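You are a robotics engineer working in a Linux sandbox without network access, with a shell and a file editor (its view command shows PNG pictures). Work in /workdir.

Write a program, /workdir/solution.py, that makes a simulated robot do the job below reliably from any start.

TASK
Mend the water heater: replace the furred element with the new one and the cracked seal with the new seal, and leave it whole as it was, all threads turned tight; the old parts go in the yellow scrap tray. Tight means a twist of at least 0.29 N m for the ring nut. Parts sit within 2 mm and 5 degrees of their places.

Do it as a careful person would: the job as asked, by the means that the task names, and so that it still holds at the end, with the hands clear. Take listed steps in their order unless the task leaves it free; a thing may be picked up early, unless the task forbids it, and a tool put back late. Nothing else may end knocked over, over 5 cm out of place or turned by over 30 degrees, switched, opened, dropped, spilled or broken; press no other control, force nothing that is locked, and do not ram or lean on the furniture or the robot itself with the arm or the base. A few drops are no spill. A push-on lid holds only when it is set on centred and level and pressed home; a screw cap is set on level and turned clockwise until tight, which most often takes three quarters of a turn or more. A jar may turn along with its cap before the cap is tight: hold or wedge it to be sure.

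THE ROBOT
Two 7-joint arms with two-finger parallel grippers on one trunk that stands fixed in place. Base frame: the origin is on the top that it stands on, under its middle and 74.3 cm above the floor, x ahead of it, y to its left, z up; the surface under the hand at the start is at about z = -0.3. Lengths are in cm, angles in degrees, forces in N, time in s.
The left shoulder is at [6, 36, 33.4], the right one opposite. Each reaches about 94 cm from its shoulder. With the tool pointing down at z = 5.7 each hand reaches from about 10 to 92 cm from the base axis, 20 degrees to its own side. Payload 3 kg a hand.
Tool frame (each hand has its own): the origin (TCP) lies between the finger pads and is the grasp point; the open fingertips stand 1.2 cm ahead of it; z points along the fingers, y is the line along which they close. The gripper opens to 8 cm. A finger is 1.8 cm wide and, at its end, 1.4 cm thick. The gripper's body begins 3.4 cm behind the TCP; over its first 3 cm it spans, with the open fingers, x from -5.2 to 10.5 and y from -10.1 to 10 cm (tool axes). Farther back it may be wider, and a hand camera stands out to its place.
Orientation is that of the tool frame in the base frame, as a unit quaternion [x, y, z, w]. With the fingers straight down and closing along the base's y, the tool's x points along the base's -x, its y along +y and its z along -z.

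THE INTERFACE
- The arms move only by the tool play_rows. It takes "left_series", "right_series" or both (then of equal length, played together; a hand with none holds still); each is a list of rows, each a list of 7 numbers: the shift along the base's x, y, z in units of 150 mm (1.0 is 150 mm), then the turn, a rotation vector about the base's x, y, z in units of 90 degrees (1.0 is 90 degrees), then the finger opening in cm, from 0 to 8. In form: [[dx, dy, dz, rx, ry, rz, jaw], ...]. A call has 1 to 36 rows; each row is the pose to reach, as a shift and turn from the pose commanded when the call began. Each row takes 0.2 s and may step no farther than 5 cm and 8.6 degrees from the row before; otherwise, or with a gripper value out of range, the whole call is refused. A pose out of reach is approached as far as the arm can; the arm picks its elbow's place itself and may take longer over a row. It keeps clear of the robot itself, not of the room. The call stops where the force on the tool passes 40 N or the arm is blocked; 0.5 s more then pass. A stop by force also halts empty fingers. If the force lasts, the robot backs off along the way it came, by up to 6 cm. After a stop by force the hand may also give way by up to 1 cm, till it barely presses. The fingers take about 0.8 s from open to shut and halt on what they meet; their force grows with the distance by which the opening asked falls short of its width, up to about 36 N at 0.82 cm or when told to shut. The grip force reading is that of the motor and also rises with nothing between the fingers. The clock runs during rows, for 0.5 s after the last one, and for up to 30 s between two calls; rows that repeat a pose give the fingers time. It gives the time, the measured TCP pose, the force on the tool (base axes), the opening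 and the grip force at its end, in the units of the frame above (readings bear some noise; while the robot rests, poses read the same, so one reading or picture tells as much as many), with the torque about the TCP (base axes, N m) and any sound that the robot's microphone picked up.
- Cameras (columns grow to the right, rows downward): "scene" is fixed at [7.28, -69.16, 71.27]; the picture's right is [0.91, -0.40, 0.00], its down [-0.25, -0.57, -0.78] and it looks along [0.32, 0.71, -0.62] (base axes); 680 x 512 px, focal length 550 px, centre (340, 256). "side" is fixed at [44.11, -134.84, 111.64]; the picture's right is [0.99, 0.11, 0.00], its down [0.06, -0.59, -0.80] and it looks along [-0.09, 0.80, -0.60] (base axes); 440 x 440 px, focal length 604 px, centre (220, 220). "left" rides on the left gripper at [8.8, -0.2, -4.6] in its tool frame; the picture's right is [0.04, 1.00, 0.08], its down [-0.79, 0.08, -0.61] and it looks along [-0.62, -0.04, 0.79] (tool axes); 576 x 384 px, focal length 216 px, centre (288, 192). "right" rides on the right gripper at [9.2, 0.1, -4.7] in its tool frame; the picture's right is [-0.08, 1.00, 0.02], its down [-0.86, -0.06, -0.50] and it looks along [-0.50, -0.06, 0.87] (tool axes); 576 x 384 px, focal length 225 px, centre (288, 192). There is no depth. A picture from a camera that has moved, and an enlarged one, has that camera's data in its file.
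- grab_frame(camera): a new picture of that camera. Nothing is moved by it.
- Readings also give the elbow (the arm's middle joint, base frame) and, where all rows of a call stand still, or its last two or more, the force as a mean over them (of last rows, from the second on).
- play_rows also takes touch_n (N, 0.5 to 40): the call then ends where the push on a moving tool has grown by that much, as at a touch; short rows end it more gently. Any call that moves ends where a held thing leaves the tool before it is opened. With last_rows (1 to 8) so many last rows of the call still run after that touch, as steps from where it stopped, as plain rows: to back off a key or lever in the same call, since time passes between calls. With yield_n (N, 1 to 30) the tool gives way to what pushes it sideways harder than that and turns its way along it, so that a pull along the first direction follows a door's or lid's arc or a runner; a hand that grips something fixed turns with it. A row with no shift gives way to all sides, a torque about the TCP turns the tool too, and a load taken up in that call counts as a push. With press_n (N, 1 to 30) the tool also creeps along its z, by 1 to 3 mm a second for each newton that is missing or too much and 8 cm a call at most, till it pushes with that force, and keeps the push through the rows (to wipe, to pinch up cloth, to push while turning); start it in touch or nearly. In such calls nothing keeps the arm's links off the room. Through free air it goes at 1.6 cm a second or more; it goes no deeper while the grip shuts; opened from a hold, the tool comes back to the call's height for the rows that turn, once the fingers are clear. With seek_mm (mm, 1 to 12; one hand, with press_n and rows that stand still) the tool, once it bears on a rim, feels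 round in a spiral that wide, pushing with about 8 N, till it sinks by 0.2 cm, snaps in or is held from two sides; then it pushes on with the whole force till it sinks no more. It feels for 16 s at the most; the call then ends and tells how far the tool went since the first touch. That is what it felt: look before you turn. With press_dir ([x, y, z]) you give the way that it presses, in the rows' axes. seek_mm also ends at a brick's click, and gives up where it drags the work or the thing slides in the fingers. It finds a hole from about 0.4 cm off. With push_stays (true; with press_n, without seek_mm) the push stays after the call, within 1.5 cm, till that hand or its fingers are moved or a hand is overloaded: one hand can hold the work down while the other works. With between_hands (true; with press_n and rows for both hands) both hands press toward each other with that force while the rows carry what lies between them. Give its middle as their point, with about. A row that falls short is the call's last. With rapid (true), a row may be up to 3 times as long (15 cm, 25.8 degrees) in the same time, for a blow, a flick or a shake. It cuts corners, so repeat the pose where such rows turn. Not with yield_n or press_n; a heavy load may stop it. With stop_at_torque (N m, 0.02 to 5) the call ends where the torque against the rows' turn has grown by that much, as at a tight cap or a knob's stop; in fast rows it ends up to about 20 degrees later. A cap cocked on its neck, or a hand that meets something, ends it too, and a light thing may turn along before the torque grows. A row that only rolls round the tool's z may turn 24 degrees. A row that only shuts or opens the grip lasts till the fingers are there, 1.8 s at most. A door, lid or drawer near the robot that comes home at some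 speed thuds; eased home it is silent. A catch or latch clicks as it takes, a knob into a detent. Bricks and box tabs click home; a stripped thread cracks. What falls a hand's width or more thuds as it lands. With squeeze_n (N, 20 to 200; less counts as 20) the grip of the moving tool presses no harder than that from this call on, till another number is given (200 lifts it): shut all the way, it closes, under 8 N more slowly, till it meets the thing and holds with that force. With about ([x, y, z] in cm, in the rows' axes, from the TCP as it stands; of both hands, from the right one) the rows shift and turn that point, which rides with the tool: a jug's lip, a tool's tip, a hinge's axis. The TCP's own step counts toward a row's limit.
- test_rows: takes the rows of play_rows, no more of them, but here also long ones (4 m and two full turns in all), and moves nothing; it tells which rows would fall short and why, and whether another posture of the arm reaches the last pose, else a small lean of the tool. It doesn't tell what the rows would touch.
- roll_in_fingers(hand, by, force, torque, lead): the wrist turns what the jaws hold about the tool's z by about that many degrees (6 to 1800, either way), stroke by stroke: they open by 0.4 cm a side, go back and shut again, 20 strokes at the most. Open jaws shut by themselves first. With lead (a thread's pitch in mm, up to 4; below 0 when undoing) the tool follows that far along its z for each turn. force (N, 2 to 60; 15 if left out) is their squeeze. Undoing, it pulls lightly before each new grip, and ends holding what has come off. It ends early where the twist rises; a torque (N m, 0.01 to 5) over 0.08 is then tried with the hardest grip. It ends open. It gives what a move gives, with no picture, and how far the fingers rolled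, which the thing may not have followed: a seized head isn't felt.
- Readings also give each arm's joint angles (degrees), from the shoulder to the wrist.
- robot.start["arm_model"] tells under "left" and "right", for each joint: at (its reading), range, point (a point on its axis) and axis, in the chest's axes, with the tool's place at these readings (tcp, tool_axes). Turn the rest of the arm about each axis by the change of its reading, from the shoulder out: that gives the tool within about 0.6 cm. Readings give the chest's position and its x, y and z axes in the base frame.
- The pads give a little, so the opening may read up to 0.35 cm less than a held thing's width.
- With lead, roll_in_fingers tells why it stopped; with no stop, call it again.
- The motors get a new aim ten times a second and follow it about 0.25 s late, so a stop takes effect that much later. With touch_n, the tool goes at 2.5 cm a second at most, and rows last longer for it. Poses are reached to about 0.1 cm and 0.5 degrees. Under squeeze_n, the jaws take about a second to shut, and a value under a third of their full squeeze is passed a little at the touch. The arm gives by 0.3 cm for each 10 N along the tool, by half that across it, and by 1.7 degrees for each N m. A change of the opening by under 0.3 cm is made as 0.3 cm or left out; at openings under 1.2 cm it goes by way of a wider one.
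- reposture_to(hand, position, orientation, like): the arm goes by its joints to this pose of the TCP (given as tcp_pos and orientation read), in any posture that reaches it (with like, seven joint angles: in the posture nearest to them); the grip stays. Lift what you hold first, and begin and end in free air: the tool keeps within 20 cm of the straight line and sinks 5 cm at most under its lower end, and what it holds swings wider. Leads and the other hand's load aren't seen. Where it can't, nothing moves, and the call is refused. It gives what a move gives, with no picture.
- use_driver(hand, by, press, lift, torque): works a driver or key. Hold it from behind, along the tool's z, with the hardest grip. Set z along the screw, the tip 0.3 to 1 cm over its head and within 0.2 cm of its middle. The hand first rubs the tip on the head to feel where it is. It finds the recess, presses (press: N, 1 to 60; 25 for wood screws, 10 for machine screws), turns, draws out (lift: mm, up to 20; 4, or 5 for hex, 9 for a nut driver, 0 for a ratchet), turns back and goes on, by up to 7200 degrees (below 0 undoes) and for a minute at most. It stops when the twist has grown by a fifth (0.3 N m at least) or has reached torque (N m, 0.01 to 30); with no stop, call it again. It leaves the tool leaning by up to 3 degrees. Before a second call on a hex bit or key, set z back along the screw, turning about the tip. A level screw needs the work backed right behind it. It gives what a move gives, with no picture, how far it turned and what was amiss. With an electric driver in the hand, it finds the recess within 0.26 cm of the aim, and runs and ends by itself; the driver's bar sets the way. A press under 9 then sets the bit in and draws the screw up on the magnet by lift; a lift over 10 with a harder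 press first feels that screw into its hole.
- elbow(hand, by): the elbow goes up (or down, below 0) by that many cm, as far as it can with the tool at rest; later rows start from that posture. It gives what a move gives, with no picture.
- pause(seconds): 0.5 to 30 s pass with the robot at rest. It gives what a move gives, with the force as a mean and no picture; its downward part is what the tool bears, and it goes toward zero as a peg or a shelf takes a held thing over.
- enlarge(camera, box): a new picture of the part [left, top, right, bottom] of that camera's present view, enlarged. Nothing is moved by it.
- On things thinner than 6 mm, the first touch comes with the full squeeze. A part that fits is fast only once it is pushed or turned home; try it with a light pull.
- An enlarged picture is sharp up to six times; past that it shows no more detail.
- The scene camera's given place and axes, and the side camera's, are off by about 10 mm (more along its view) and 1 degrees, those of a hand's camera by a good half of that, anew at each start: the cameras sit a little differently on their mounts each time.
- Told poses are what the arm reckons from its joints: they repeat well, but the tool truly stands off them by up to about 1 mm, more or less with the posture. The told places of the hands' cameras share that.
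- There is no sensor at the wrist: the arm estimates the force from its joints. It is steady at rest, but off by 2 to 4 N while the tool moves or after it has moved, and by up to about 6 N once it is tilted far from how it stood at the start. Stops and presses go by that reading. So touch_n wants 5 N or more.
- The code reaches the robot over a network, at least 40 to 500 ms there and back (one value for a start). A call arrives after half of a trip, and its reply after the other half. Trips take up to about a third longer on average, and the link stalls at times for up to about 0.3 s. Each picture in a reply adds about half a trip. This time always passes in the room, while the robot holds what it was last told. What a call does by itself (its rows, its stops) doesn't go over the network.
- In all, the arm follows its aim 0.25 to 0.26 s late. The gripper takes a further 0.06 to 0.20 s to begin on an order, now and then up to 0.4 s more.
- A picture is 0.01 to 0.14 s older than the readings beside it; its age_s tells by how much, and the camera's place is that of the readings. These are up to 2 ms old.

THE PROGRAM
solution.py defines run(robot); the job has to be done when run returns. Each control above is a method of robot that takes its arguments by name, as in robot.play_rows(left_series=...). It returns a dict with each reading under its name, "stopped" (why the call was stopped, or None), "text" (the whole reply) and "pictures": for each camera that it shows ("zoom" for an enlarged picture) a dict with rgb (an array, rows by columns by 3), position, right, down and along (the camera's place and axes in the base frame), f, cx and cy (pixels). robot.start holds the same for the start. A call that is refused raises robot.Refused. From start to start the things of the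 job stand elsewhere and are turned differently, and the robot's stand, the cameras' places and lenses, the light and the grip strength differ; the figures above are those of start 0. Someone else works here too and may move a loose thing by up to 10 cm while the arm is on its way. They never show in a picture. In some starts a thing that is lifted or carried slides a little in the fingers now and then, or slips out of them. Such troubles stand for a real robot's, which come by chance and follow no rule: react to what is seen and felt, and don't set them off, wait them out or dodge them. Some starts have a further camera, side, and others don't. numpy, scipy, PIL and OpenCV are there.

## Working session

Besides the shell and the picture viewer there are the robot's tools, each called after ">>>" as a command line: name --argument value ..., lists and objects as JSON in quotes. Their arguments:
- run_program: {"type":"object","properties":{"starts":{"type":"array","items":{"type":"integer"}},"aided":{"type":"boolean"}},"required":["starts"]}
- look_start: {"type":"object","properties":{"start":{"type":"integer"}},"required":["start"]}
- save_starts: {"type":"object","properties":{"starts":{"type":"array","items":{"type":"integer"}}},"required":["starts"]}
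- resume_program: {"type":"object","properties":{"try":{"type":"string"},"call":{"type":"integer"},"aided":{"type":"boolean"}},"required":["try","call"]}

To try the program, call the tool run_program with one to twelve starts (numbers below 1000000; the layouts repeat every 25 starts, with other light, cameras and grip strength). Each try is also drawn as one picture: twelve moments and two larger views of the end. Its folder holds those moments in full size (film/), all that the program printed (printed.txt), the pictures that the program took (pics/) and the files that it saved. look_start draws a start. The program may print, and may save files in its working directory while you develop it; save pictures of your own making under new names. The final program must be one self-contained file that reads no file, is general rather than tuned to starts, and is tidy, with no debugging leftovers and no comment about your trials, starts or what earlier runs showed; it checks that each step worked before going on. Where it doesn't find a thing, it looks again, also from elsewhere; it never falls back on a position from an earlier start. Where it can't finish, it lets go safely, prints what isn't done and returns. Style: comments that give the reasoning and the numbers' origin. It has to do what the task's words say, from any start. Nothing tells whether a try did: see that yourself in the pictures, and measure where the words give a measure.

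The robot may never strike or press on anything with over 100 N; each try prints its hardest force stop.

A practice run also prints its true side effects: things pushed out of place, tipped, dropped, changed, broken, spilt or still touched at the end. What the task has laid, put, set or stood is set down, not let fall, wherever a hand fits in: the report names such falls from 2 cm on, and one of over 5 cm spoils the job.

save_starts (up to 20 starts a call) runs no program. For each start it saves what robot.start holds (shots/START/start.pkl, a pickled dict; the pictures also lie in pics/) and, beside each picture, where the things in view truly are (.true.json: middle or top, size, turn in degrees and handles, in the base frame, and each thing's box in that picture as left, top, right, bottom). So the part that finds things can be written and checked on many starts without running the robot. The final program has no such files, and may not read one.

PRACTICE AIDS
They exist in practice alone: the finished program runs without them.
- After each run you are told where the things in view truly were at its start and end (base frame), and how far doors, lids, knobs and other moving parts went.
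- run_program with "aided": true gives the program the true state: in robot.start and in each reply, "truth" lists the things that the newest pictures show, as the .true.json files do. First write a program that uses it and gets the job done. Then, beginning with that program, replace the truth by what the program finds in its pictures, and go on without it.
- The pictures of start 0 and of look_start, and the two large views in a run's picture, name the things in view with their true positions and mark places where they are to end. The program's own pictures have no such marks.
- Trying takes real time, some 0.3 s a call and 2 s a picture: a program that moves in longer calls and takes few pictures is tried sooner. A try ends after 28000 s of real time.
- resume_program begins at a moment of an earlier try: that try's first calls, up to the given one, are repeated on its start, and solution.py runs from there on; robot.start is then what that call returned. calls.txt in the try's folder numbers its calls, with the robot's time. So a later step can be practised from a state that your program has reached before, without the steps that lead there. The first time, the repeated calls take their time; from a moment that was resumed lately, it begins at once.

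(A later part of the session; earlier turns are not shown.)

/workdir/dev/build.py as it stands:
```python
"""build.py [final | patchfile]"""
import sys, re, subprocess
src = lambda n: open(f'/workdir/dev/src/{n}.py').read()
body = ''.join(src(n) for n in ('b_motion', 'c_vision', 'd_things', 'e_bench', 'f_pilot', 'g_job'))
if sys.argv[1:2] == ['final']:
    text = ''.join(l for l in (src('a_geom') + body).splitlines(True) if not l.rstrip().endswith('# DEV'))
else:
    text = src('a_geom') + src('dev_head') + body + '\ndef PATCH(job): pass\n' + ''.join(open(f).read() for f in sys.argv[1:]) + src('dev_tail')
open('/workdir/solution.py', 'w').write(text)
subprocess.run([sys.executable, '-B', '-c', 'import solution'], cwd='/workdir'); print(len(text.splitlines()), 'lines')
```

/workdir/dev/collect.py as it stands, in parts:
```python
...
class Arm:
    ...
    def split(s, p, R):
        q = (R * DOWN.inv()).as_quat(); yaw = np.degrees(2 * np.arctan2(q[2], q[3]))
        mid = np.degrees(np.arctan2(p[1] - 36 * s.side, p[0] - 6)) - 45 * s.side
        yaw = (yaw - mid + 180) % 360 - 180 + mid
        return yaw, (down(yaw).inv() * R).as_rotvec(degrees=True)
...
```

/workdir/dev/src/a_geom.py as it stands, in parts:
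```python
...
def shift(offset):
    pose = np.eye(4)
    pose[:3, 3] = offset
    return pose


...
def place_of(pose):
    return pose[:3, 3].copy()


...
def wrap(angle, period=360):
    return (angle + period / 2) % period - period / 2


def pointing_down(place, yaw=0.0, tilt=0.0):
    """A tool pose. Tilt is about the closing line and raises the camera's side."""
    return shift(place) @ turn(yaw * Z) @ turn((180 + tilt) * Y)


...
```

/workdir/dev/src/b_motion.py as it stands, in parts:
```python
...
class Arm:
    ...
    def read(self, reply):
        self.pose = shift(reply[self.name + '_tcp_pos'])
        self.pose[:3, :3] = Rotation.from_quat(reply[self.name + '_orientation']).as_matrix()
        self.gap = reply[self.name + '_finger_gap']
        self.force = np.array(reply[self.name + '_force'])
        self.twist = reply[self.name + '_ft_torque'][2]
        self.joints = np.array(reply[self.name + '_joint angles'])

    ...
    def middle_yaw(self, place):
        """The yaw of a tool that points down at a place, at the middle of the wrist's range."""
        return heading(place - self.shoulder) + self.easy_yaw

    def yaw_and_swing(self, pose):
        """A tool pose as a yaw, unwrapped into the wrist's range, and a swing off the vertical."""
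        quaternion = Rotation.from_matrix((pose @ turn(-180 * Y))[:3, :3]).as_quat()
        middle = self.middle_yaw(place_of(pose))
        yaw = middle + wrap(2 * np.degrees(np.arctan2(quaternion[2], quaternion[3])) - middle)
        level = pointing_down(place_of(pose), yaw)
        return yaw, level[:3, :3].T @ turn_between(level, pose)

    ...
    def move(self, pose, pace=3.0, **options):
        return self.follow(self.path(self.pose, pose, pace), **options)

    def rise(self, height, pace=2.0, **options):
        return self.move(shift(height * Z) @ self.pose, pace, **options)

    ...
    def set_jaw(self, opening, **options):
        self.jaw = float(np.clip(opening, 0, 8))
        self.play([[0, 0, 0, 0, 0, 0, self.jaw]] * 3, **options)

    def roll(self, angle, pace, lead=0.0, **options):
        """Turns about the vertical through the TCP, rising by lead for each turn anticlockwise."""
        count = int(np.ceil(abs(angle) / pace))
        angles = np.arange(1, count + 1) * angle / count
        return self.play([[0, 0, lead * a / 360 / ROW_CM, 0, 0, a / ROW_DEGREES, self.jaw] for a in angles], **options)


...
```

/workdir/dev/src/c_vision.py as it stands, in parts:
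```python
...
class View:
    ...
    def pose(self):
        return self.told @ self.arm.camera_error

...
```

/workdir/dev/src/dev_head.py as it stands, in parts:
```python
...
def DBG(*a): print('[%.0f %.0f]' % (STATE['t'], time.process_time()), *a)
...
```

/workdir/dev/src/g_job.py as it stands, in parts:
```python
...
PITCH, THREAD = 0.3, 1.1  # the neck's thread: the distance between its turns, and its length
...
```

```bash
cd /workdir && cat > /tmp/p1.py <<'E'
def PATCH(job):
    def go():
        arm=job.pilot.arms[0]; R=job.robot; arm.jaw=0
        global LOG
        LOG=lambda *a: None
        def T(n=4):
            out=[]
            for _ in range(n): arm.read(R.pause(seconds=.5)); out.append(arm.twist)
            return out
        yaw=lambda: round(arm.yaw_and_swing(arm.pose)[0],1)
        N=lambda: (TRUTH['ring nut']['yaw'], TRUTH['ring nut']['foot_top_z'][0], TRUTH['furred element']['yaw'])
        home=arm.pose.copy()
        def regrip(back=0):
            arm.set_jaw(7.2)
            if back: arm.roll(back,12)
            arm.move(shift(place_of(home-arm.pose))@arm.pose); arm.set_jaw(0)
        regrip(100); DBG(yaw(),N(),T(8))
        for k in range(14): arm.roll(1.5,2); DBG('out',yaw(),N(),arm.twist,T(3),arm.gap)
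        regrip()
        for k in range(20): arm.roll(-1.5,2); DBG('in',yaw(),N(),arm.twist,T(3),arm.gap)
        for q in (.45,.6,1):
            regrip(10); y=yaw(); s=arm.roll(-30,1.5,stop_at_torque=q); DBG('stop',q,s,round(yaw()-y,1),N(),arm.twist,T(),arm.gap)
    job.run=go
E
python3 dev/build.py /tmp/p1.py
```

```text
1532 lines
```

>>> resume_program --try "029_start104" --call 45 --aided true

```text
start 104: the program ran to its end; ended at 278 s after 180 calls; force stops 0; side effects: wj ht nut is still touched; picture: runs/033_start104/film.png
truly, at the start (base frame, cm): new seal middle [20.8, 4.9, 0.2], turned -166.0 degrees; new element middle [32.0, -28.8, 6.0], turned -151.0 degrees; ring nut middle [33.2, 2.8, 12.2], turned -95.0 degrees; furred element middle [33.2, 2.8, 10.6], turned -95.0 degrees; yellow scrap tray top [35.7, 22.7, 0.1], turned -96.0 degrees; leaflet middle [63.7, 34.0, 14.1], turned -95.0 degrees; yellow scrap tray middle [35.7, 22.7, 1.2], turned -96.0 degrees
truly, at the end (base frame, cm): new seal middle [20.8, 4.9, 0.2], turned -166.0 degrees; new element middle [32.0, -28.8, 6.0], turned -151.0 degrees; ring nut middle [33.2, 2.8, 12.2], turned -95.0 degrees; furred element middle [33.2, 2.8, 10.6], turned -95.0 degrees; yellow scrap tray top [35.7, 22.7, 0.1], turned -96.0 degrees; element stand middle [34.6, -12.2, 4.4], turned -111.0 degrees; yellow scrap tray middle [35.7, 22.7, 1.2], turned -96.0 degrees; leaflet middle [63.7, 34.0, 14.1], turned -95.0 degrees
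[278 1] end
```

```bash
cd /workdir && cat $(ls -d runs/* | tail -1)/log.txt | cut -c1-400
```

```text
[107 1] 90.0 (-95.0, 10.5, -95.0) [0.13, 0.12, 0.12, 0.12, 0.13, 0.12, 0.14, 0.16]
[111 1] out 90.5 (-94.0, 10.5, -95.0) -0.27 [-0.26, -0.24, -0.26] 6.17
[115 1] out 92.3 (-93.0, 10.6, -95.0) -0.31 [-0.31, -0.3, -0.22] 6.17
[119 1] out 93.9 (-91.0, 10.6, -95.0) -0.2 [-0.18, -0.14, -0.2] 6.17
[123 1] out 95.1 (-90.0, 10.6, -95.0) -0.24 [-0.24, -0.22, -0.17] 6.17
[127 1] out 96.7 (-88.0, 10.6, -95.0) -0.07 [-0.07, -0.02, -0.02] 6.17
[131 1] out 98.2 (-87.0, 10.6, -95.0) -0.23 [-0.19, -0.24, -0.19] 6.17
[135 1] out 100.0 (-85.0, 10.6, -95.0) -0.13 [-0.09, -0.13, -0.14] 6.17
[139 1] out 101.2 (-84.0, 10.6, -95.0) -0.22 [-0.18, -0.19, -0.17] 6.17
[143 1] out 103.1 (-82.0, 10.6, -95.0) -0.05 [-0.07, -0.07, -0.04] 6.17
[147 1] out 104.5 (-81.0, 10.6, -95.0) -0.01 [-0.01, -0.01, 0.0] 6.17
[151 1] out 106.0 (-79.0, 10.6, -95.0) -0.1 [-0.1, -0.1, -0.09] 6.17
[155 1] out 107.6 (-78.0, 10.6, -95.0) -0.08 [-0.08, -0.07, -0.08] 6.17
[159 1] out 109.0 (-76.0, 10.6, -95.0) -0.16 [-0.15, -0.15, -0.15] 6.17
[163 1] out 110.7 (-74.0, 10.6, -95.0) -0.1 [-0.1, -0.1, -0.09] 6.17
[170 1] in 110.0 (-75.0, 10.6, -95.0) 0.36 [0.35, 0.34, 0.33] 6.17
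[174 1] in 108.4 (-77.0, 10.6, -95.0) 0.32 [0.31, 0.3, 0.29] 6.17
[178 1] in 106.8 (-78.0, 10.6, -95.0) 0.36 [0.34, 0.34, 0.34] 6.17
[182 1] in 105.5 (-79.0, 10.6, -95.0) 0.32 [0.3, 0.28, 0.28] 6.17
[186 1] in 104.0 (-81.0, 10.6, -95.0) 0.24 [0.2, 0.2, 0.2] 6.17
[190 1] in 102.5 (-82.0, 10.6, -95.0) 0.29 [0.27, 0.25, 0.25] 6.17
[194 1] in 101.0 (-84.0, 10.6, -95.0) 0.45 [0.44, 0.41, 0.4] 6.17
[198 1] in 99.7 (-85.0, 10.6, -95.0) 0.55 [0.54, 0.56, 0.55] 6.17
[202 1] in 98.2 (-86.0, 10.6, -95.0) 0.43 [0.41, 0.4, 0.41] 6.17
[206 1] in 96.6 (-88.0, 10.6, -95.0) 0.49 [0.47, 0.49, 0.42] 6.17
[210 1] in 95.2 (-89.0, 10.6, -95.0) 0.49 [0.5, 0.48, 0.46] 6.17
[214 1] in 93.8 (-91.0, 10.6, -95.0) 0.45 [0.45, 0.42, 0.41] 6.17
[218 1] in 92.4 (-92.0, 10.6, -95.0) 0.45 [0.44, 0.43, 0.43] 6.17
[222 1] in 90.6 (-94.0, 10.5, -95.0) 0.57 [0.57, 0.52, 0.52] 6.17
[226 1] in 89.4 (-95.0, 10.5, -95.0) 0.76 [0.71, 0.68, 0.69] 6.17
[230 1] in 88.5 (-95.0, 10.5, -95.0) 0.96 [0.98, 0.88, 0.85] 6.2
[234 1] in 86.7 (-95.0, 10.5, -95.0) 1.02 [0.99, 0.96, 0.9] 6.2
[238 1] in 85.2 (-95.0, 10.5, -95.0) 0.82 [0.81, 0.79, 0.79] 6.2
[242 1] in 83.7 (-95.0, 10.5, -95.0) 0.76 [0.71, 0.74, 0.69] 6.2
[246 1] in 82.3 (-95.0, 10.5, -95.0) 0.64 [0.62, 0.59, 0.65] 6.2
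[256 1] stop 0.45 True -0.4 (-94.0, 10.5, -95.0) -0.1 [-0.11, -0.12, -0.12, -0.12] 6.17
[266 1] stop 0.6 True -0.6 (-95.0, 10.5, -95.0) 0.14 [0.12, 0.12, 0.12, 0.12] 6.0
[278 1] stop 1 True -12.0 (-95.0, 10.5, -95.0) 0.07 [0.03, 0.03, 0.03, 0.03] 6.05
[278 1] end
```

```bash
cd /workdir && cat > /tmp/p1.py <<'E'
def PATCH(job):
    def go():
        arm=job.pilot.arms[0]; R=job.robot; arm.jaw=0
        global LOG
        def LOG(a,rows,o,reply):
            odd=[l for l in reply['text'].split('\n') if 'heard' in l]
            if odd: DBG(odd)
        yaw=lambda: round(arm.yaw_and_swing(arm.pose)[0],1)
        def N():
            t=TRUTH['ring nut']; return t['yaw'], t['foot_top_z'], t['centre'][2], TRUTH['furred element']['yaw'], 'z',arm.pose[2,3].round(2),'Fz',arm.force[2],'T',arm.twist
        xy=arm.pose[:2,3].copy(); y0=yaw(); z=[arm.pose[2,3]]
        def regrip(y):
            arm.set_jaw(7.2); p=pointing_down((*xy,z[0]),y); arm.move(p); arm.move(p); arm.set_jaw(0)
        def tw(a,p=10):
            arm.roll(a,p,PITCH); z[0]+=a*PITCH/360
        tot=0
        for k in range(5):
            regrip(y0); tw(220); tot+=220; DBG('out',tot,N())
        regrip(y0)
        for k in range(11):
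            tw(20); tot+=20; DBG('out',tot,N()); s=arm.rise(.8,pace=.1,touch_n=8); DBG('   pull',s,N())
            if not s: break
        DBG('free'); arm.rise(1)
        p=pointing_down((*xy,z[0]+.5),y0+220); arm.move(shift(Z)@p); arm.move(p); DBG(N())
        for k in range(9):
            arm.rise(-.1); DBG('down',N())
            if arm.force[2]>9: break
        z[0]=arm.pose[2,3]; arm.set_jaw(7.2); DBG('let go',N()); tot=0
        for k in range(5):
            regrip(y0+220)
            for j in range(4 if k==0 else 1): a=55 if k==0 else 220; tw(-a); tot+=a; DBG('in',tot,N())
        regrip(y0+220)
        for k in range(24): tw(-10,3); tot+=10; DBG('in',tot,N())
    job.run=go
E
python3 dev/build.py /tmp/p1.py
```

```text
1543 lines
```

>>> resume_program --try "029_start104" --call 45 --aided true

```text
start 104: the program ran to its end; ended at 322 s after 114 calls; force stops 0; side effects: wj ht nut is still touched; picture: runs/034_start104/film.png
truly, at the start (base frame, cm): new seal middle [20.8, 4.9, 0.2], turned -166.0 degrees; new element middle [32.0, -28.8, 6.0], turned -151.0 degrees; ring nut middle [33.2, 2.8, 12.2], turned -95.0 degrees; furred element middle [33.2, 2.8, 10.6], turned -95.0 degrees; yellow scrap tray top [35.7, 22.7, 0.1], turned -96.0 degrees; leaflet middle [63.7, 34.0, 14.1], turned -95.0 degrees; yellow scrap tray middle [35.7, 22.7, 1.2], turned -96.0 degrees
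truly, at the end (base frame, cm): new seal middle [20.8, 4.9, 0.2], turned -166.0 degrees; new element middle [32.0, -28.8, 6.0], turned -151.0 degrees; ring nut middle [33.2, 2.8, 12.2], turned 100.0 degrees; furred element middle [33.2, 2.8, 10.6], turned -95.0 degrees; yellow scrap tray top [35.7, 22.7, 0.1], turned -96.0 degrees; element stand middle [34.6, -12.2, 4.4], turned -111.0 degrees; yellow scrap tray middle [35.7, 22.7, 1.2], turned -96.0 degrees; leaflet middle [63.7, 34.0, 14.1], turned -95.0 degrees
[322 1] end
```

```bash
cd /workdir && cat $(ls -d runs/* | tail -1)/log.txt | cut -c1-400 | tr -d "'()," 
```

```text
[102 1] out 220 125.0 [10.7 14.1] 12.4 -95.0 z 14.1 Fz 3.6 T 0.06
[118 1] out 440 -14.0 [10.9 14.3] 12.6 -95.0 z 14.29 Fz 4.3 T 0.16
[135 1] out 660 -154.0 [11.1 14.5] 12.8 -95.0 z 14.49 Fz 1.6 T 0.01
[151 1] out 880 66.0 [11.3 14.7] 13.0 -95.0 z 14.64 Fz 1.5 T 0.0
[167 1] out 1100 -74.0 [11.5 14.9] 13.2 -95.0 z 14.87 Fz 2.7 T 0.01
[180 1] out 1120 -54.0 [11.6 14.9] 13.2 -95.0 z 14.88 Fz 3.3 T 0.29
[181 1]    pull True -54.0 [11.6 14.9] 13.2 -95.0 z 14.88 Fz 2.8 T 0.34
[182 1] out 1140 -34.0 [11.6 14.9] 13.2 -95.0 z 14.88 Fz 2.5 T 0.07
[185 1]    pull False -34.0 [12.4 15.7] 14.0 -95.0 z 15.68 Fz 0.3 T 0.06
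[185 1] free
[193 1] 145.0 [12.0 15.4] 13.7 -95.0 z 15.38 Fz 2.1 T 0.18
[194 1] down 145.0 [11.9 15.3] 13.6 -95.0 z 15.27 Fz 3.7 T 0.09
[195 1] down 145.0 [11.8 15.2] 13.5 -95.0 z 15.14 Fz 3.1 T 0.19
[196 1] down 144.0 [11.7 15.1] 13.4 -95.0 z 15.03 Fz 1.8 T 0.32
[197 1] down 144.0 [11.6 14.9] 13.2 -95.0 z 14.91 Fz 2.0 T 0.28
[198 1] down 144.0 [11.6 14.9] 13.2 -95.0 z 14.91 Fz 2.0 T 0.29
[198 1] down 144.0 [11.6 14.9] 13.2 -95.0 z 14.91 Fz 4.8 T 0.28
[200 1] down 144.0 [11.6 14.9] 13.2 -95.0 z 14.91 Fz 7.5 T 0.29
[200 1] down 144.0 [11.6 14.9] 13.2 -95.0 z 14.91 Fz 10.1 T 0.3
[202 1] let go 144.0 [11.6 14.9] 13.2 -95.0 z 14.91 Fz 1.9 T 0.26
[208 1] in 55 89.0 [11.5 14.9] 13.2 -95.0 z 14.84 Fz 2.1 T 0.12
[210 1] in 110 34.0 [11.5 14.8] 13.1 -95.0 z 14.79 Fz 2.1 T 0.26
[212 1] in 165 -21.0 [11.4 14.8] 13.1 -95.0 z 14.75 Fz 1.6 T 0.16
[214 1] in 220 -76.0 [11.4 14.7] 13.0 -95.0 z 14.7 Fz 1.9 T 0.11
[230 1] in 440 64.0 [11.2 14.5] 12.8 -95.0 z 14.61 Fz 2.5 T 0.25
[246 1] in 660 -156.0 [11.0 14.3] 12.6 -95.0 z 14.33 Fz 2.7 T 0.18
[262 1] in 880 -16.0 [10.8 14.1] 12.4 -95.0 z 14.18 Fz 4.6 T 0.17
[278 1] in 1100 124.0 [10.6 13.9] 12.2 -95.0 z 14.01 Fz 3.5 T 0.25
[290 1] in 1110 114.0 [10.6 13.9] 12.2 -95.0 z 14.0 Fz 2.7 T 0.44
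[292 1] in 1120 105.0 [10.6 13.9] 12.2 -95.0 z 13.99 Fz 2.8 T 0.56
[293 1] in 1130 100.0 [10.5 13.9] 12.2 -95.0 z 14.0 Fz 3.3 T 0.96
[294 1] in 1140 100.0 [10.5 13.9] 12.2 -95.0 z 13.97 Fz 2.5 T 1.09
[296 1] in 1150 100.0 [10.5 13.9] 12.2 -95.0 z 13.98 Fz 1.8 T 1.19
[297 1] in 1160 100.0 [10.5 13.9] 12.2 -95.0 z 13.98 Fz 5.3 T 0.75
[298 1] in 1170 100.0 [10.5 13.9] 12.2 -95.0 z 13.98 Fz 5.1 T 1.39
[300 1] in 1180 100.0 [10.5 13.9] 12.2 -95.0 z 13.99 Fz 5.0 T 1.18
[301 1] in 1190 100.0 [10.5 13.9] 12.2 -95.0 z 13.99 Fz 6.6 T 0.71
[302 1] in 1200 100.0 [10.5 13.9] 12.2 -95.0 z 13.99 Fz 6.2 T 1.29
[304 1] in 1210 100.0 [10.5 13.9] 12.2 -95.0 z 13.99 Fz 6.1 T 1.01
[305 1] in 1220 100.0 [10.5 13.9] 12.2 -95.0 z 13.99 Fz 5.4 T 0.84
[306 1] in 1230 100.0 [10.5 13.9] 12.2 -95.0 z 14.0 Fz 4.3 T 0.99
[308 1] in 1240 100.0 [10.5 13.9] 12.2 -95.0 z 14.0 Fz 4.0 T 1.02
[309 1] in 1250 100.0 [10.5 13.9] 12.2 -95.0 z 13.99 Fz 3.9 T 0.88
[311 1] in 1260 100.0 [10.5 13.9] 12.2 -95.0 z 14.0 Fz 8.2 T 1.26
[312 1] in 1270 100.0 [10.5 13.9] 12.2 -95.0 z 14.0 Fz 8.3 T 1.0
[313 1] in 1280 100.0 [10.5 13.9] 12.2 -95.0 z 13.98 Fz 7.7 T 0.69
[315 1] in 1290 100.0 [10.5 13.9] 12.2 -95.0 z 13.98 Fz 6.4 T 1.06
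[316 1] in 1300 100.0 [10.5 13.9] 12.2 -95.0 z 13.99 Fz 6.8 T 1.04
[318 1] in 1310 100.0 [10.5 13.9] 12.2 -95.0 z 13.98 Fz 9.0 T 0.52
[319 1] in 1320 100.0 [10.5 13.9] 12.2 -95.0 z 13.98 Fz 7.7 T 1.22
[320 1] in 1330 100.0 [10.5 13.9] 12.2 -95.0 z 13.97 Fz 9.7 T 0.94
[322 1] in 1340 100.0 [10.5 13.9] 12.2 -95.0 z 13.99 Fz 9.6 T 0.81
[322 1] end
```

```bash
cd /workdir && awk '$2>449 && $2<474' runs/029_start104/calls.txt | tr '\n' ';'; echo; cut -c1-170 runs/029_start104/log.txt | awk '/^\[(45[0-9]|46[0-9]|47[0-2]) /'; cat > /tmp/p1.py <<'E'
def PATCH(job):
    def go():
        arm=job.pilot.arms[1]; R=job.robot; arm.jaw=0
        global LOG
        def LOG(a,rows,o,reply):
            odd=[l for l in reply['text'].split('\n') if 'heard' in l]
            if odd: DBG(odd)
        yaw=lambda: round(arm.yaw_and_swing(arm.pose)[0],1)
        def N():
            t=TRUTH['ring nut']; e=TRUTH['new element']; return t['yaw'], t['foot_top_z'], t['centre'], t['tilt'], 'el', e['yaw'], e['foot_top_z'], 'z',arm.pose[2,3].round(2),'Fz',arm.force[2],'T',arm.twist
        arm.rise(0); DBG(N(), TRUTH.get('new seal'))
        xy=arm.pose[:2,3].copy(); y0=-210; z=[arm.pose[2,3]]
        def regrip(y):
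            arm.set_jaw(7.2); p=pointing_down((*xy,z[0]),y); arm.move(p); arm.move(p); arm.set_jaw(0)
        def tw(a,p=10):
            arm.roll(a,p,PITCH); z[0]+=a*PITCH/360
        for k in range(16):
            arm.rise(-.1); DBG('down',N())
            if arm.force[2]>6: break
        z[0]=arm.pose[2,3]; arm.set_jaw(7.2); DBG('let go',N()); tot=0
        for k in range(4):
            regrip(y0+220)
            for j in range(4 if k==0 else 1): a=55 if k==0 else 220; tw(-a); tot+=a; DBG('in',tot,N())
        regrip(y0+220); tw(-180); tot+=180
        regrip(y0+220)
        for k in range(12): tw(-10,3); tot+=10; DBG('in',tot,N())
    job.run=go
E
python3 dev/build.py /tmp/p1.py
```

```text
247 450.4 s play_rows;248 451.4 s play_rows;249 453.9 s play_rows;250 455.3 s play_rows;251 459.0 s play_rows;252 460.0 s play_rows;253 461.4 s play_rows;254 471.9 s play_rows;255 473.7 s play_rows;
[450 47]       l [33.24, 2.88, 15.95] F [-2.1, 1.8, -2.0] T -0.05 gap 6.2 24.3 [ 30  -2  21 150   2  32 -55] [6.0]   [ 0.05  0.01 -6.12]
[451 47]       l [33.27, 2.89, 15.76] F [-1.6, 1.8, -1.9] T 0.03 gap 6.2 23.8 [ 30  -2  21 150   1  32 -55] [6.0]   [ 0.    0.   -0.29]
[451 47]    lower False 0.07
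[454 47]       l [33.21, 2.87, 14.8] F [-1.1, 1.0, -1.0] T -0.12 gap 6.2 23.7 [ 30   0  21 151   0  30 -54] [6.0] the force on the tool   [-0.04 -0.04 -1.47]
[454 47]    lower True -0.29
[455 47]       l [33.32, 2.86, 14.78] F [-0.9, 1.6, -0.8] T -0.09 gap 7.2 0.0 [ 30   0  21 150   0  30 -54] []   [0 0 0]
[459 47]       l [33.19, 2.83, 14.75] F [-1.4, 0.7, 0.8] T -0.12 gap 7.2 0.0 [ 29   0  21 151   0  29  65] []   [-0.06 -0.01  0.  ]
[460 47]       l [33.3, 2.85, 15.27] F [-1.9, 0.1, 0.0] T -0.21 gap 7.2 0.0 [ 29  -1  21 151   0  30  65] []   [0.07 0.02 0.51]
[461 47]       l [33.29, 2.87, 15.29] F [-1.3, 0.2, 0.1] T -0.14 gap 6.2 23.8 [ 29  -1  21 151   1  30  64] []   [0 0 0]
[472 47]       l [33.13, 2.9, 15.06] F [-6.7, 0.9, -0.5] T -0.03 gap 6.17 23.9 [  31   -1   20  151    0   30 -155] [0.35]   [ 0.    0.   -0.18]
1536 lines
```

>>> resume_program --try "029_start104" --call 248 --aided true

```text
start 104: the program ran to its end; ended at 571 s after 65 calls; force stops 0; side effects: wj ht nut is still touched; picture: runs/035_start104/film.png
truly, at the start (base frame, cm): new seal middle [20.8, 4.9, 0.2], turned -166.0 degrees; new element middle [32.0, -28.8, 6.0], turned -151.0 degrees; ring nut middle [33.2, 2.8, 12.2], turned -95.0 degrees; furred element middle [33.2, 2.8, 10.6], turned -95.0 degrees; yellow scrap tray top [35.7, 22.7, 0.1], turned -96.0 degrees; leaflet middle [63.7, 34.0, 14.1], turned -95.0 degrees; yellow scrap tray middle [35.7, 22.7, 1.2], turned -96.0 degrees
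truly, at the end (base frame, cm): new seal middle [33.2, 2.8, 12.3], turned 168.0 degrees; new element middle [33.2, 2.8, 10.6], turned -94.0 degrees; ring nut middle [33.2, 2.8, 12.2], turned -58.0 degrees; furred element middle [41.0, 24.2, 6.4], turned -96.0 degrees; cracked seal middle [31.5, 23.1, 0.6], turned -36.0 degrees; yellow scrap tray top [35.7, 22.7, 0.1], turned -96.0 degrees; element stand middle [34.6, -12.2, 4.4], turned -111.0 degrees; yellow scrap tray middle [35.7, 22.7, 1.2], turned -96.0 degrees; leaflet middle [63.7, 34.0, 14.1], turned -95.0 degrees
[571 1] end
```

```bash
cd /workdir && cat $(ls -d runs/* | tail -1)/log.txt | cut -c1-400 | tr -d "'()," 
```

```text
[453 1] 47.0 [12.5 15.9] [33.2 2.9 14.2] 0 el -94.0 [4.3 17.0] z 15.73 Fz -1.8 T 0.03 {name: new seal centre: [33.2 2.8 12.3] size: [5.1 5.1 1.0] yaw: 168.0 tilt: 0 foot_top_z: [11.8 12.7]}
[454 1] down 47.0 [12.4 15.8] [33.2 2.9 14.1] 0 el -94.0 [4.3 17.0] z 15.63 Fz -1.7 T 0.05
[454 1] down 47.0 [12.3 15.7] [33.2 2.9 14.0] 0 el -94.0 [4.3 17.0] z 15.51 Fz -1.3 T 0.06
[456 1] down 47.0 [12.2 15.5] [33.2 2.9 13.9] 0 el -94.0 [4.3 17.0] z 15.41 Fz -1.6 T 0.03
[456 1] down 47.0 [12.0 15.4] [33.2 2.9 13.7] 0 el -94.0 [4.3 17.0] z 15.27 Fz -2.0 T 0.01
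[457 1] down 47.0 [11.9 15.3] [33.2 2.9 13.6] 0 el -94.0 [4.3 17.0] z 15.16 Fz -1.8 T -0.03
[458 1] down 47.0 [11.8 15.2] [33.2 2.9 13.5] 0 el -94.0 [4.3 17.0] z 15.04 Fz -1.2 T 0.0
[459 1] down 45.0 [11.7 15.1] [33.2 2.8 13.4] 0 el -94.0 [4.3 17.0] z 14.99 Fz -1.7 T 0.0
[460 1] down 45.0 [11.6 14.9] [33.2 2.8 13.2] 0 el -94.0 [4.3 17.0] z 14.83 Fz -2.5 T 0.05
[461 1] down 45.0 [11.6 14.9] [33.2 2.8 13.2] 0 el -94.0 [4.3 17.0] z 14.82 Fz -0.5 T 0.05
[462 1] down 45.0 [11.6 14.9] [33.2 2.8 13.2] 0 el -94.0 [4.3 17.0] z 14.82 Fz 2.4 T 0.07
[463 1] down 45.0 [11.6 14.9] [33.2 2.8 13.2] 0 el -94.0 [4.3 17.0] z 14.82 Fz 5.2 T 0.04
[464 1] down 45.0 [11.6 14.9] [33.2 2.8 13.2] 0 el -94.0 [4.3 17.0] z 14.82 Fz 7.8 T 0.06
[466 1] let go 45.0 [11.6 14.9] [33.2 2.8 13.2] 0 el -94.0 [4.3 17.0] z 14.82 Fz -0.9 T 0.04
[475 1] in 55 -10.0 [11.5 14.9] [33.2 2.8 13.2] 0 el -94.0 [4.3 17.0] z 14.81 Fz -0.2 T -0.16
[477 1] in 110 -65.0 [11.5 14.8] [33.2 2.8 13.1] 0 el -94.0 [4.3 17.0] z 14.78 Fz -1.2 T -0.12
[478 1] in 165 -121.0 [11.4 14.8] [33.2 2.8 13.1] 0 el -94.0 [4.3 17.0] z 14.73 Fz -1.2 T 0.0
[480 1] in 220 -176.0 [11.4 14.7] [33.2 2.8 13.0] 0 el -94.0 [4.3 17.0] z 14.69 Fz -0.3 T -0.11
[496 1] in 440 -36.0 [11.2 14.5] [33.2 2.8 12.8] 0 el -94.0 [4.3 17.0] z 14.51 Fz 0.6 T -0.06
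[512 1] in 660 104.0 [11.0 14.3] [33.2 2.8 12.6] 0 el -94.0 [4.3 17.0] z 14.26 Fz -0.7 T 0.04
[528 1] in 880 -116.0 [10.8 14.1] [33.2 2.8 12.4] 0 el -94.0 [4.3 17.0] z 14.04 Fz -0.4 T -0.08
[556 1] in 1070 53.0 [10.6 13.9] [33.2 2.8 12.3] 0 el -94.0 [4.3 17.0] z 13.88 Fz -1.2 T 0.08
[557 1] in 1080 43.0 [10.6 13.9] [33.2 2.8 12.3] 0 el -94.0 [4.3 17.0] z 13.87 Fz -0.8 T -0.01
[559 1] in 1090 33.0 [10.6 13.9] [33.2 2.8 12.2] 0 el -94.0 [4.3 17.0] z 13.87 Fz 0.5 T -0.01
[560 1] in 1100 23.0 [10.6 13.9] [33.2 2.8 12.2] 0 el -94.0 [4.3 17.0] z 13.86 Fz -0.6 T -0.11
[561 1] in 1110 13.0 [10.6 13.9] [33.2 2.8 12.2] 0 el -94.0 [4.3 17.0] z 13.85 Fz -0.1 T 0.03
[563 1] in 1120 3.0 [10.5 13.9] [33.2 2.8 12.2] 0 el -94.0 [4.3 17.0] z 13.86 Fz -1.7 T 0.0
[564 1] in 1130 -7.0 [10.5 13.9] [33.2 2.8 12.2] 0 el -94.0 [4.3 17.0] z 13.85 Fz -0.7 T -0.01
[566 1] in 1140 -17.0 [10.5 13.9] [33.2 2.8 12.2] 0 el -94.0 [4.3 17.0] z 13.84 Fz -2.4 T -0.06
[567 1] in 1150 -27.0 [10.5 13.9] [33.2 2.8 12.2] 0 el -94.0 [4.3 17.0] z 13.83 Fz 0.3 T -0.13
[568 1] in 1160 -37.0 [10.5 13.9] [33.2 2.8 12.2] 0 el -94.0 [4.3 17.0] z 13.82 Fz -2.1 T 0.0
[570 1] in 1170 -47.0 [10.5 13.8] [33.2 2.8 12.2] 0 el -94.0 [4.3 17.0] z 13.81 Fz -0.6 T -0.11
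[571 1] in 1180 -58.0 [10.5 13.8] [33.2 2.8 12.2] 0 el -94.0 [4.3 17.0] z 13.78 Fz -0.4 T -0.06
[571 1] end
```

```bash
cd /workdir && cut -c1-150 runs/029_start104/log.txt | grep -B1 "\[25\]" | head -9; awk '($2>224 && $2<231) || ($2>262 && $2<268) || ($2>325 && $2<329)|| ($2>411 && $2<415)' runs/029_start104/calls.txt | tr '\n' ';'; cat > /tmp/p1.py <<'E'
def PATCH(job):
    def go():
        arm=min(job.pilot.arms,key=lambda a:a.pose[2,3]); R=job.robot; arm.jaw=0
        global LOG
        def LOG(a,rows,o,reply):
            odd=[l for l in reply['text'].split('\n') if 'heard' in l]
            if odd: DBG(odd)
        def N():
            return [(n,t['foot_top_z'][0],t['yaw']) for n,t in TRUTH.items() if 'centre' in t and abs(t['centre'][1]-2.8)<1 and abs(t['centre'][0]-33.2)<1], 'z',arm.pose[2,3].round(2),'Fz',arm.force[2],'T',arm.twist
        arm.rise(0); DBG(N())
        if STATE['t']>300:
            for k in range(16):
                arm.rise(-.1); DBG('down',N())
                if arm.force[2]>28: break
        for k in range(18 if STATE['t']>300 else 6): arm.rise(.1); DBG('up',N())
    job.run=go
E
python3 dev/build.py /tmp/p1.py
```

```text
[185 23]       r [33.17, 2.89, 15.79] F [1.3, 3.1, -0.2] T 0.1 gap 6.2 23.9 [  13    6   41  142   -8   33 -149] [8]   [0.  0.  0.8]
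[189 23]       r [33.2, 2.84, 24.27] F [0.2, 2.3, 0.6] T 0.02 gap 6.2 23.6 [  14   -7   41  139    6   46 -160] [25]   [0.  0.  8.4]
--
[224 27]       r [33.2, 2.87, 15.18] F [1.5, 3.2, 1.5] T 0.17 gap 2.9 23.8 [ 31   6  23 142  -6  32 -42] []   [0 0 0]
[228 27]       r [33.2, 2.82, 25.57] F [-0.8, 1.5, 0.3] T 0.13 gap 2.9 24.1 [ 32  -7  24 138   3  48 -48] [25]   [-0.   -0.   10.43]
--
[269 34]       r [30.95, 2.46, 13.47] F [0.8, 1.9, 2.5] T 0.2 gap 0.42 24.1 [ 33   7  23 145  -6  30 -38] []   [0 0 0]
[270 34]       r [30.92, 2.43, 15.84] F [-0.6, 1.4, 0.2] T 0.14 gap 0.4 23.3 [ 33   3  24 145  -3  33 -41] [25]   [-0.    0.    2.32]
--
107 228.5 s play_rows;108 228.6 s enlarge;109 230.9 s test_rows;127 262.4 s play_rows;128 263.4 s play_rows;129 263.4 s enlarge;130 264.9 s play_rows;131 265.0 s enlarge;132 267.4 s play_rows;174 326.4 s play_rows;175 327.8 s play_rows;222 412.7 s play_rows;223 414.3 s play_rows;1525 lines
```

>>> resume_program --try "029_start104" --call 222 --aided true

```text
start 104: the program ran to its end; ended at 447 s after 37 calls; force stops 0; side effects: wj ht element is still touched; picture: runs/036_start104/film.png
truly, at the start (base frame, cm): new seal middle [20.8, 4.9, 0.2], turned -166.0 degrees; new element middle [32.0, -28.8, 6.0], turned -151.0 degrees; ring nut middle [33.2, 2.8, 12.2], turned -95.0 degrees; furred element middle [33.2, 2.8, 10.6], turned -95.0 degrees; yellow scrap tray top [35.7, 22.7, 0.1], turned -96.0 degrees; leaflet middle [63.7, 34.0, 14.1], turned -95.0 degrees; yellow scrap tray middle [35.7, 22.7, 1.2], turned -96.0 degrees
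truly, at the end (base frame, cm): new seal middle [33.2, 2.8, 12.3], turned 168.0 degrees; new element middle [33.1, 2.9, 11.5], turned -93.0 degrees; ring nut middle [54.3, -0.2, 1.4], turned 11.0 degrees; furred element middle [41.0, 24.2, 6.4], turned -96.0 degrees; cracked seal middle [31.5, 23.1, 0.6], turned -36.0 degrees; yellow scrap tray top [35.7, 22.7, 0.1], turned -96.0 degrees; element stand middle [34.6, -12.2, 4.4], turned -111.0 degrees; yellow scrap tray middle [35.7, 22.7, 1.2], turned -96.0 degrees; leaflet middle [63.7, 34.0, 14.1], turned -95.0 degrees
[447 1] end
```

>>> resume_program --try "029_start104" --call 174 --aided true

```text
start 104: the program ran to its end; ended at 356 s after 32 calls; force stops 0; side effects: wj ht seal is still touched; picture: runs/037_start104/film.png
truly, at the start (base frame, cm): new seal middle [20.8, 4.9, 0.2], turned -166.0 degrees; new element middle [32.0, -28.8, 6.0], turned -151.0 degrees; ring nut middle [33.2, 2.8, 12.2], turned -95.0 degrees; furred element middle [33.2, 2.8, 10.6], turned -95.0 degrees; yellow scrap tray top [35.7, 22.7, 0.1], turned -96.0 degrees; leaflet middle [63.7, 34.0, 14.1], turned -95.0 degrees; yellow scrap tray middle [35.7, 22.7, 1.2], turned -96.0 degrees
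truly, at the end (base frame, cm): new seal middle [33.2, 2.8, 13.0], turned 168.0 degrees; new element middle [32.0, -28.8, 6.0], turned -151.0 degrees; ring nut middle [54.3, -0.2, 1.4], turned 11.0 degrees; furred element middle [41.0, 24.2, 6.4], turned -96.0 degrees; cracked seal middle [31.5, 23.1, 0.6], turned -36.0 degrees; yellow scrap tray top [35.7, 22.7, 0.1], turned -96.0 degrees; element stand middle [34.6, -12.2, 4.4], turned -111.0 degrees; yellow scrap tray middle [35.7, 22.7, 1.2], turned -96.0 degrees
[356 1] end
```

>>> resume_program --try "029_start104" --call 106 --aided true

```text
start 104: the program ran to its end; ended at 231 s after 9 calls; force stops 0; side effects: wj ht old element is still touched; picture: runs/038_start104/film.png
truly, at the start (base frame, cm): new seal middle [20.8, 4.9, 0.2], turned -166.0 degrees; new element middle [32.0, -28.8, 6.0], turned -151.0 degrees; ring nut middle [33.2, 2.8, 12.2], turned -95.0 degrees; furred element middle [33.2, 2.8, 10.6], turned -95.0 degrees; yellow scrap tray top [35.7, 22.7, 0.1], turned -96.0 degrees; leaflet middle [63.7, 34.0, 14.1], turned -95.0 degrees; yellow scrap tray middle [35.7, 22.7, 1.2], turned -96.0 degrees
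truly, at the end (base frame, cm): new seal middle [20.8, 4.9, 0.2], turned -166.0 degrees; new element middle [32.0, -28.8, 6.0], turned -151.0 degrees; ring nut middle [54.3, -0.2, 1.4], turned 11.0 degrees; furred element middle [33.2, 2.8, 11.2], turned -95.0 degrees; cracked seal middle [33.2, 2.8, 12.3], turned -95.0 degrees; yellow scrap tray top [35.7, 22.7, 0.1], turned -96.0 degrees; element stand middle [34.6, -12.2, 4.4], turned -111.0 degrees; yellow scrap tray middle [35.7, 22.7, 1.2], turned -96.0 degrees; leaflet middle [63.7, 34.0, 14.1], turned -95.0 degrees
[231 1] end
```

```bash
cd /workdir && for d in $(ls -d runs/* | tail -3); do echo $d; cat $d/log.txt | cut -c1-400 | tr -d "'(),"; done
```

```text
runs/036_start104
[414 1] [new seal 11.8 168.0 new element 4.4 -95.0] z 15.3 Fz -2.2 T -0.02
[415 1] down [new seal 11.8 168.0 new element 4.3 -95.0] z 15.26 Fz -0.5 T -0.05
[416 1] down [new seal 11.8 168.0 new element 4.3 -95.0] z 15.26 Fz 2.1 T -0.04
[417 1] down [new seal 11.8 168.0 new element 4.3 -95.0] z 15.26 Fz 6.4 T -0.01
[418 1] down [new seal 11.8 168.0 new element 4.3 -95.0] z 15.27 Fz 7.8 T -0.08
[419 1] down [new seal 11.8 168.0 new element 4.3 -95.0] z 15.26 Fz 12.0 T -0.12
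[420 1] down [new seal 11.8 168.0 new element 4.3 -95.0] z 15.26 Fz 12.6 T -0.11
[421 1] down [new seal 11.8 168.0 new element 4.3 -95.0] z 15.26 Fz 15.1 T -0.14
[422 1] down [new seal 11.8 168.0 new element 4.3 -95.0] z 15.26 Fz 18.0 T -0.19
[423 1] down [new seal 11.8 168.0 new element 4.3 -94.0] z 15.26 Fz 19.8 T -0.15
[424 1] down [new seal 11.8 168.0 new element 4.3 -94.0] z 15.03 Fz 16.1 T -0.12
[424 1] down [new seal 11.8 168.0 new element 4.3 -94.0] z 15.03 Fz 19.0 T -0.09
[426 1] down [new seal 11.8 168.0 new element 4.3 -94.0] z 15.02 Fz 21.7 T -0.07
[426 1] down [new seal 11.8 168.0 new element 4.3 -94.0] z 14.91 Fz 21.1 T -0.13
[427 1] down [new seal 11.8 168.0 new element 4.3 -94.0] z 14.9 Fz 22.5 T -0.05
[428 1] down [new seal 11.8 168.0 new element 4.3 -93.0] z 14.69 Fz 20.5 T -0.09
[429 1] down [new seal 11.8 168.0 new element 4.3 -93.0] z 14.68 Fz 23.4 T 0.0
[430 1] up [new seal 11.8 168.0 new element 4.3 -93.0] z 14.68 Fz 19.8 T -0.09
[431 1] up [new seal 11.8 168.0 new element 4.3 -93.0] z 14.67 Fz 17.5 T -0.12
[432 1] up [new seal 11.8 168.0 new element 4.3 -93.0] z 14.66 Fz 14.7 T -0.07
[433 1] up [new seal 11.8 168.0 new element 4.3 -93.0] z 14.65 Fz 12.5 T -0.1
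[434 1] up [new seal 11.8 168.0 new element 4.3 -93.0] z 14.65 Fz 7.9 T 0.05
[435 1] up [new seal 11.8 168.0 new element 4.3 -93.0] z 14.65 Fz 6.8 T 0.08
[436 1] up [new seal 11.8 168.0 new element 4.3 -93.0] z 14.65 Fz 4.2 T 0.12
[437 1] up [new seal 11.8 168.0 new element 4.3 -93.0] z 14.65 Fz 1.7 T 0.14
[438 1] up [new seal 11.8 168.0 new element 4.3 -93.0] z 14.65 Fz -0.6 T 0.08
[439 1] up [new seal 11.8 168.0 new element 4.3 -93.0] z 14.65 Fz -3.4 T 0.05
[440 1] up [new seal 11.8 168.0 new element 4.5 -93.0] z 14.76 Fz -2.8 T 0.03
[441 1] up [new seal 11.8 168.0 new element 4.6 -93.0] z 14.89 Fz -2.5 T 0.08
[442 1] up [new seal 11.8 168.0 new element 4.7 -93.0] z 14.97 Fz -2.2 T 0.07
[443 1] up [new seal 11.8 168.0 new element 4.8 -93.0] z 15.1 Fz -2.9 T 0.04
[444 1] up [new seal 11.8 168.0 new element 4.9 -93.0] z 15.14 Fz -3.1 T 0.06
[445 1] up [new seal 11.8 168.0 new element 5.0 -93.0] z 15.3 Fz -2.8 T 0.09
[446 1] up [new seal 11.8 168.0 new element 5.0 -93.0] z 15.36 Fz -3.0 T 0.11
[447 1] up [new seal 11.8 168.0 new element 5.2 -93.0] z 15.48 Fz -3.5 T 0.06
[447 1] end
runs/037_start104
[328 1] [new seal 11.8 168.0] z 13.52 Fz 3.7 T 0.32
[329 1] down [new seal 11.8 168.0] z 13.51 Fz 6.3 T 0.29
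[330 1] down [new seal 11.8 167.0] z 13.5 Fz 9.2 T 0.28
[330 1] down [new seal 11.8 167.0] z 13.5 Fz 9.2 T 0.27
[332 1] down [new seal 11.8 167.0] z 13.5 Fz 12.6 T 0.27
[332 1] down [new seal 11.8 167.0] z 13.49 Fz 15.3 T 0.27
[333 1] down [new seal 11.8 167.0] z 13.49 Fz 18.1 T 0.27
[334 1] down [new seal 11.8 167.0] z 13.49 Fz 21.0 T 0.27
[335 1] down [new seal 11.8 167.0] z 13.49 Fz 23.1 T 0.29
[336 1] down [new seal 11.8 167.0] z 13.49 Fz 26.1 T 0.28
[337 1] down [new seal 11.8 167.0] z 13.49 Fz 27.8 T 0.25
[338 1] down [new seal 11.8 167.0] z 13.47 Fz 30.3 T 0.25
[339 1] up [new seal 11.8 167.0] z 13.47 Fz 30.0 T 0.25
[340 1] up [new seal 11.8 168.0] z 13.47 Fz 24.9 T 0.24
[341 1] up [new seal 11.8 168.0] z 13.47 Fz 21.8 T 0.27
[342 1] up [new seal 11.8 168.0] z 13.47 Fz 19.1 T 0.25
[343 1] up [new seal 11.8 168.0] z 13.47 Fz 16.1 T 0.28
[344 1] up [new seal 11.8 168.0] z 13.47 Fz 13.5 T 0.29
[345 1] up [new seal 11.8 168.0] z 13.47 Fz 9.2 T 0.3
[346 1] up [new seal 11.8 168.0] z 13.47 Fz 6.8 T 0.31
[347 1] up [new seal 11.8 168.0] z 13.47 Fz 6.7 T 0.29
[348 1] up [new seal 11.8 168.0] z 13.47 Fz 2.6 T 0.1
[349 1] up [new seal 11.9 168.0] z 13.57 Fz 1.1 T 0.19
[350 1] up [new seal 12.0 168.0] z 13.65 Fz 1.0 T 0.16
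[351 1] up [new seal 12.1 168.0] z 13.73 Fz 0.8 T 0.04
[352 1] up [new seal 12.2 168.0] z 13.84 Fz 1.6 T 0.06
[353 1] up [new seal 12.2 168.0] z 13.92 Fz 2.1 T 0.04
[354 1] up [new seal 12.3 168.0] z 14.03 Fz 0.8 T -0.03
[355 1] up [new seal 12.4 168.0] z 14.15 Fz -0.6 T 0.01
[356 1] up [new seal 12.5 168.0] z 14.21 Fz 0.1 T 0.04
[356 1] end
runs/038_start104
[225 1] [furred element 4.3 -95.0 cracked seal 11.8 -95.0] z 15.17 Fz 1.2 T 0.16
[226 1] up [furred element 4.4 -95.0 cracked seal 11.8 -95.0] z 15.21 Fz -0.4 T 0.09
[227 1] up [furred element 4.5 -95.0 cracked seal 11.8 -95.0] z 15.34 Fz 1.9 T 0.11
[228 1] up [furred element 4.6 -95.0 cracked seal 11.8 -95.0] z 15.46 Fz -0.9 T 0.21
[229 1] up [furred element 4.6 -95.0 cracked seal 11.8 -95.0] z 15.48 Fz -0.7 T 0.21
[230 1] up [furred element 4.8 -95.0 cracked seal 11.8 -95.0] z 15.64 Fz -1.1 T 0.17
[231 1] up [furred element 4.9 -95.0 cracked seal 11.8 -95.0] z 15.75 Fz -0.9 T 0.1
[231 1] end
```

```bash
cd /workdir && cat > /tmp/p1.py <<'E'
def PATCH(job):
    def go():
        arm=min(job.pilot.arms,key=lambda a:a.pose[2,3]); R=job.robot; arm.jaw=0
        global LOG
        S={'tot':0,'last':None}
        def LOG(a,rows,o,reply):
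            odd=[l for l in reply['text'].split('\n') if 'heard' in l]
            if odd: DBG(odd)
        yaw=lambda: round(arm.yaw_and_swing(arm.pose)[0],1)
        el='new element' if STATE['t']>300 else 'furred element'
        def N():
            t=TRUTH['ring nut']; return round(S['tot']), t['yaw'], t['foot_top_z'], t['centre'], 'el', TRUTH[el]['yaw'], 'z',arm.pose[2,3].round(2),'Fz',arm.force[2],'T',arm.twist
        def T(n=4):
            out=[]
            for _ in range(n): arm.read(R.pause(seconds=.5)); out.append(arm.twist)
            return out
        arm.rise(0)
        xy=np.array([33.22,2.84]); y0=arm.middle_yaw(place_of(arm.pose))-110; z=[arm.pose[2,3]]
        def regrip(y):
            arm.set_jaw(7.2); arm.roll(y-yaw()+.01,20); p=pointing_down((*xy,z[0]),y); arm.move(p); arm.set_jaw(0)
        def tw(a,p=10,**k):
            y=yaw(); n=TRUTH['ring nut']['yaw']; s=arm.roll(a,p,.32,**k); d=yaw()-y; d+=wrap(TRUTH['ring nut']['yaw']-n-d); S['tot']+=d; z[0]+=d*.32/360; return s
        def off(H):
            S['tot']=0
            for k in range(5): regrip(y0); tw(210)
            regrip(y0)
            for k in range(11):
                tw(20)
                if not arm.rise(.8,pace=.1,touch_n=8): break
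            DBG('free',N()); arm.rise(H)
        def on(dy):
            top=TRUTH['ring nut']['foot_top_z'][0]; arm.roll(dy,10); p=arm.pose.copy(); p[:2,3]=xy; arm.move(p); arm.move(shift((11.9-top)*Z)@p,1)
            for k in range(9):
                f=arm.force[2] if k==0 else f
                arm.rise(-.1)
                if arm.force[2]>f+4: break
            z[0]=arm.pose[2,3]; S['tot']=0; DBG('set',N())
            for k in range(5): regrip(y0+220); tw(-205)
            regrip(y0+220); Ts=[]
            for k in range(22):
                b=S['tot']; tw(-10,3); Ts.append(arm.twist)
                if S['tot']>b-4: break
            DBG('stop',N(),Ts,T())
        if el[0]=='n': on(-60); off(1); on(-100); off(10); on(-170)
        else: off(10); on(-170); off(1); on(-60); off(10); on(-100)
    job.run=go
E
python3 dev/build.py /tmp/p1.py
```

```text
1555 lines
```

>>> resume_program --try "029_start104" --call 248 --aided true

```text
start 104: the program ran to its end; ended at 931 s after 272 calls; force stops 0; side effects: wj ht nut is still touched; picture: runs/039_start104/film.png
truly, at the start (base frame, cm): new seal middle [20.8, 4.9, 0.2], turned -166.0 degrees; new element middle [32.0, -28.8, 6.0], turned -151.0 degrees; ring nut middle [33.2, 2.8, 12.2], turned -95.0 degrees; furred element middle [33.2, 2.8, 10.6], turned -95.0 degrees; yellow scrap tray top [35.7, 22.7, 0.1], turned -96.0 degrees; leaflet middle [63.7, 34.0, 14.1], turned -95.0 degrees; yellow scrap tray middle [35.7, 22.7, 1.2], turned -96.0 degrees
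truly, at the end (base frame, cm): new element middle [33.2, 2.9, 10.6], turned -95.0 degrees; ring nut middle [33.2, 2.8, 12.2], turned -19.0 degrees; furred element middle [41.0, 24.2, 6.4], turned -96.0 degrees; cracked seal middle [31.5, 23.1, 0.6], turned -36.0 degrees; yellow scrap tray top [35.7, 22.7, 0.1], turned -96.0 degrees; element stand middle [34.6, -12.2, 4.4], turned -111.0 degrees; yellow scrap tray middle [35.7, 22.7, 1.2], turned -96.0 degrees; leaflet middle [63.7, 34.0, 14.1], turned -95.0 degrees
[931 1] end
```

>>> resume_program --try "029_start104" --call 45 --aided true

```text
start 104: the program ran to its end; ended at 184 s after 51 calls; force stops 0; side effects: the hand isn't clear of wj ht old element; picture: runs/040_start104/film.png
truly, at the start (base frame, cm): new seal middle [20.8, 4.9, 0.2], turned -166.0 degrees; new element middle [32.0, -28.8, 6.0], turned -151.0 degrees; ring nut middle [33.2, 2.8, 12.2], turned -95.0 degrees; furred element middle [33.2, 2.8, 10.6], turned -95.0 degrees; yellow scrap tray top [35.7, 22.7, 0.1], turned -96.0 degrees; leaflet middle [63.7, 34.0, 14.1], turned -95.0 degrees; yellow scrap tray middle [35.7, 22.7, 1.2], turned -96.0 degrees
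truly, at the end (base frame, cm): new seal middle [20.8, 4.9, 0.2], turned -166.0 degrees; new element middle [32.0, -28.8, 6.0], turned -151.0 degrees; ring nut middle [33.2, 2.8, 13.2], turned 148.0 degrees; furred element middle [33.2, 2.8, 10.6], turned -95.0 degrees; yellow scrap tray top [35.7, 22.7, 0.1], turned -96.0 degrees; element stand middle [34.6, -12.2, 4.4], turned -111.0 degrees; yellow scrap tray middle [35.7, 22.7, 1.2], turned -96.0 degrees; leaflet middle [63.7, 34.0, 14.1], turned -95.0 degrees
CRASH ^
  File "solution.py", line 1520, in regrip
    arm.set_jaw(7.2); arm.roll(y-yaw()+.01,20); p=pointing_down((*xy,z[0]),y); arm.move(p); arm.set_jaw(0)
                      ~~~~~~~~^^^^^^^^^^^^^^^^
  File "solution.py", line 349, in roll
    return self.play([[0, 0, lead * a / 360 / ROW_CM, 0, 0, a / ROW_DEGREES, self.jaw] for a in angles], **options)
           ~~~~~~~~~^^^^^^^^^^^^^^^^^^^^^^^^^^^^^^^^^^^^^^^^^^^^^^^^^^^^^^^^^^^^^^^^^^^^^^^^^^^^^^^^^^^^^^^^^^^^^^^
  File "solution.py", line 314, in play
    raise Setback('a pose was out of reach')
<run_path>.Setback: a pose was out of reach

[184 1] end
```

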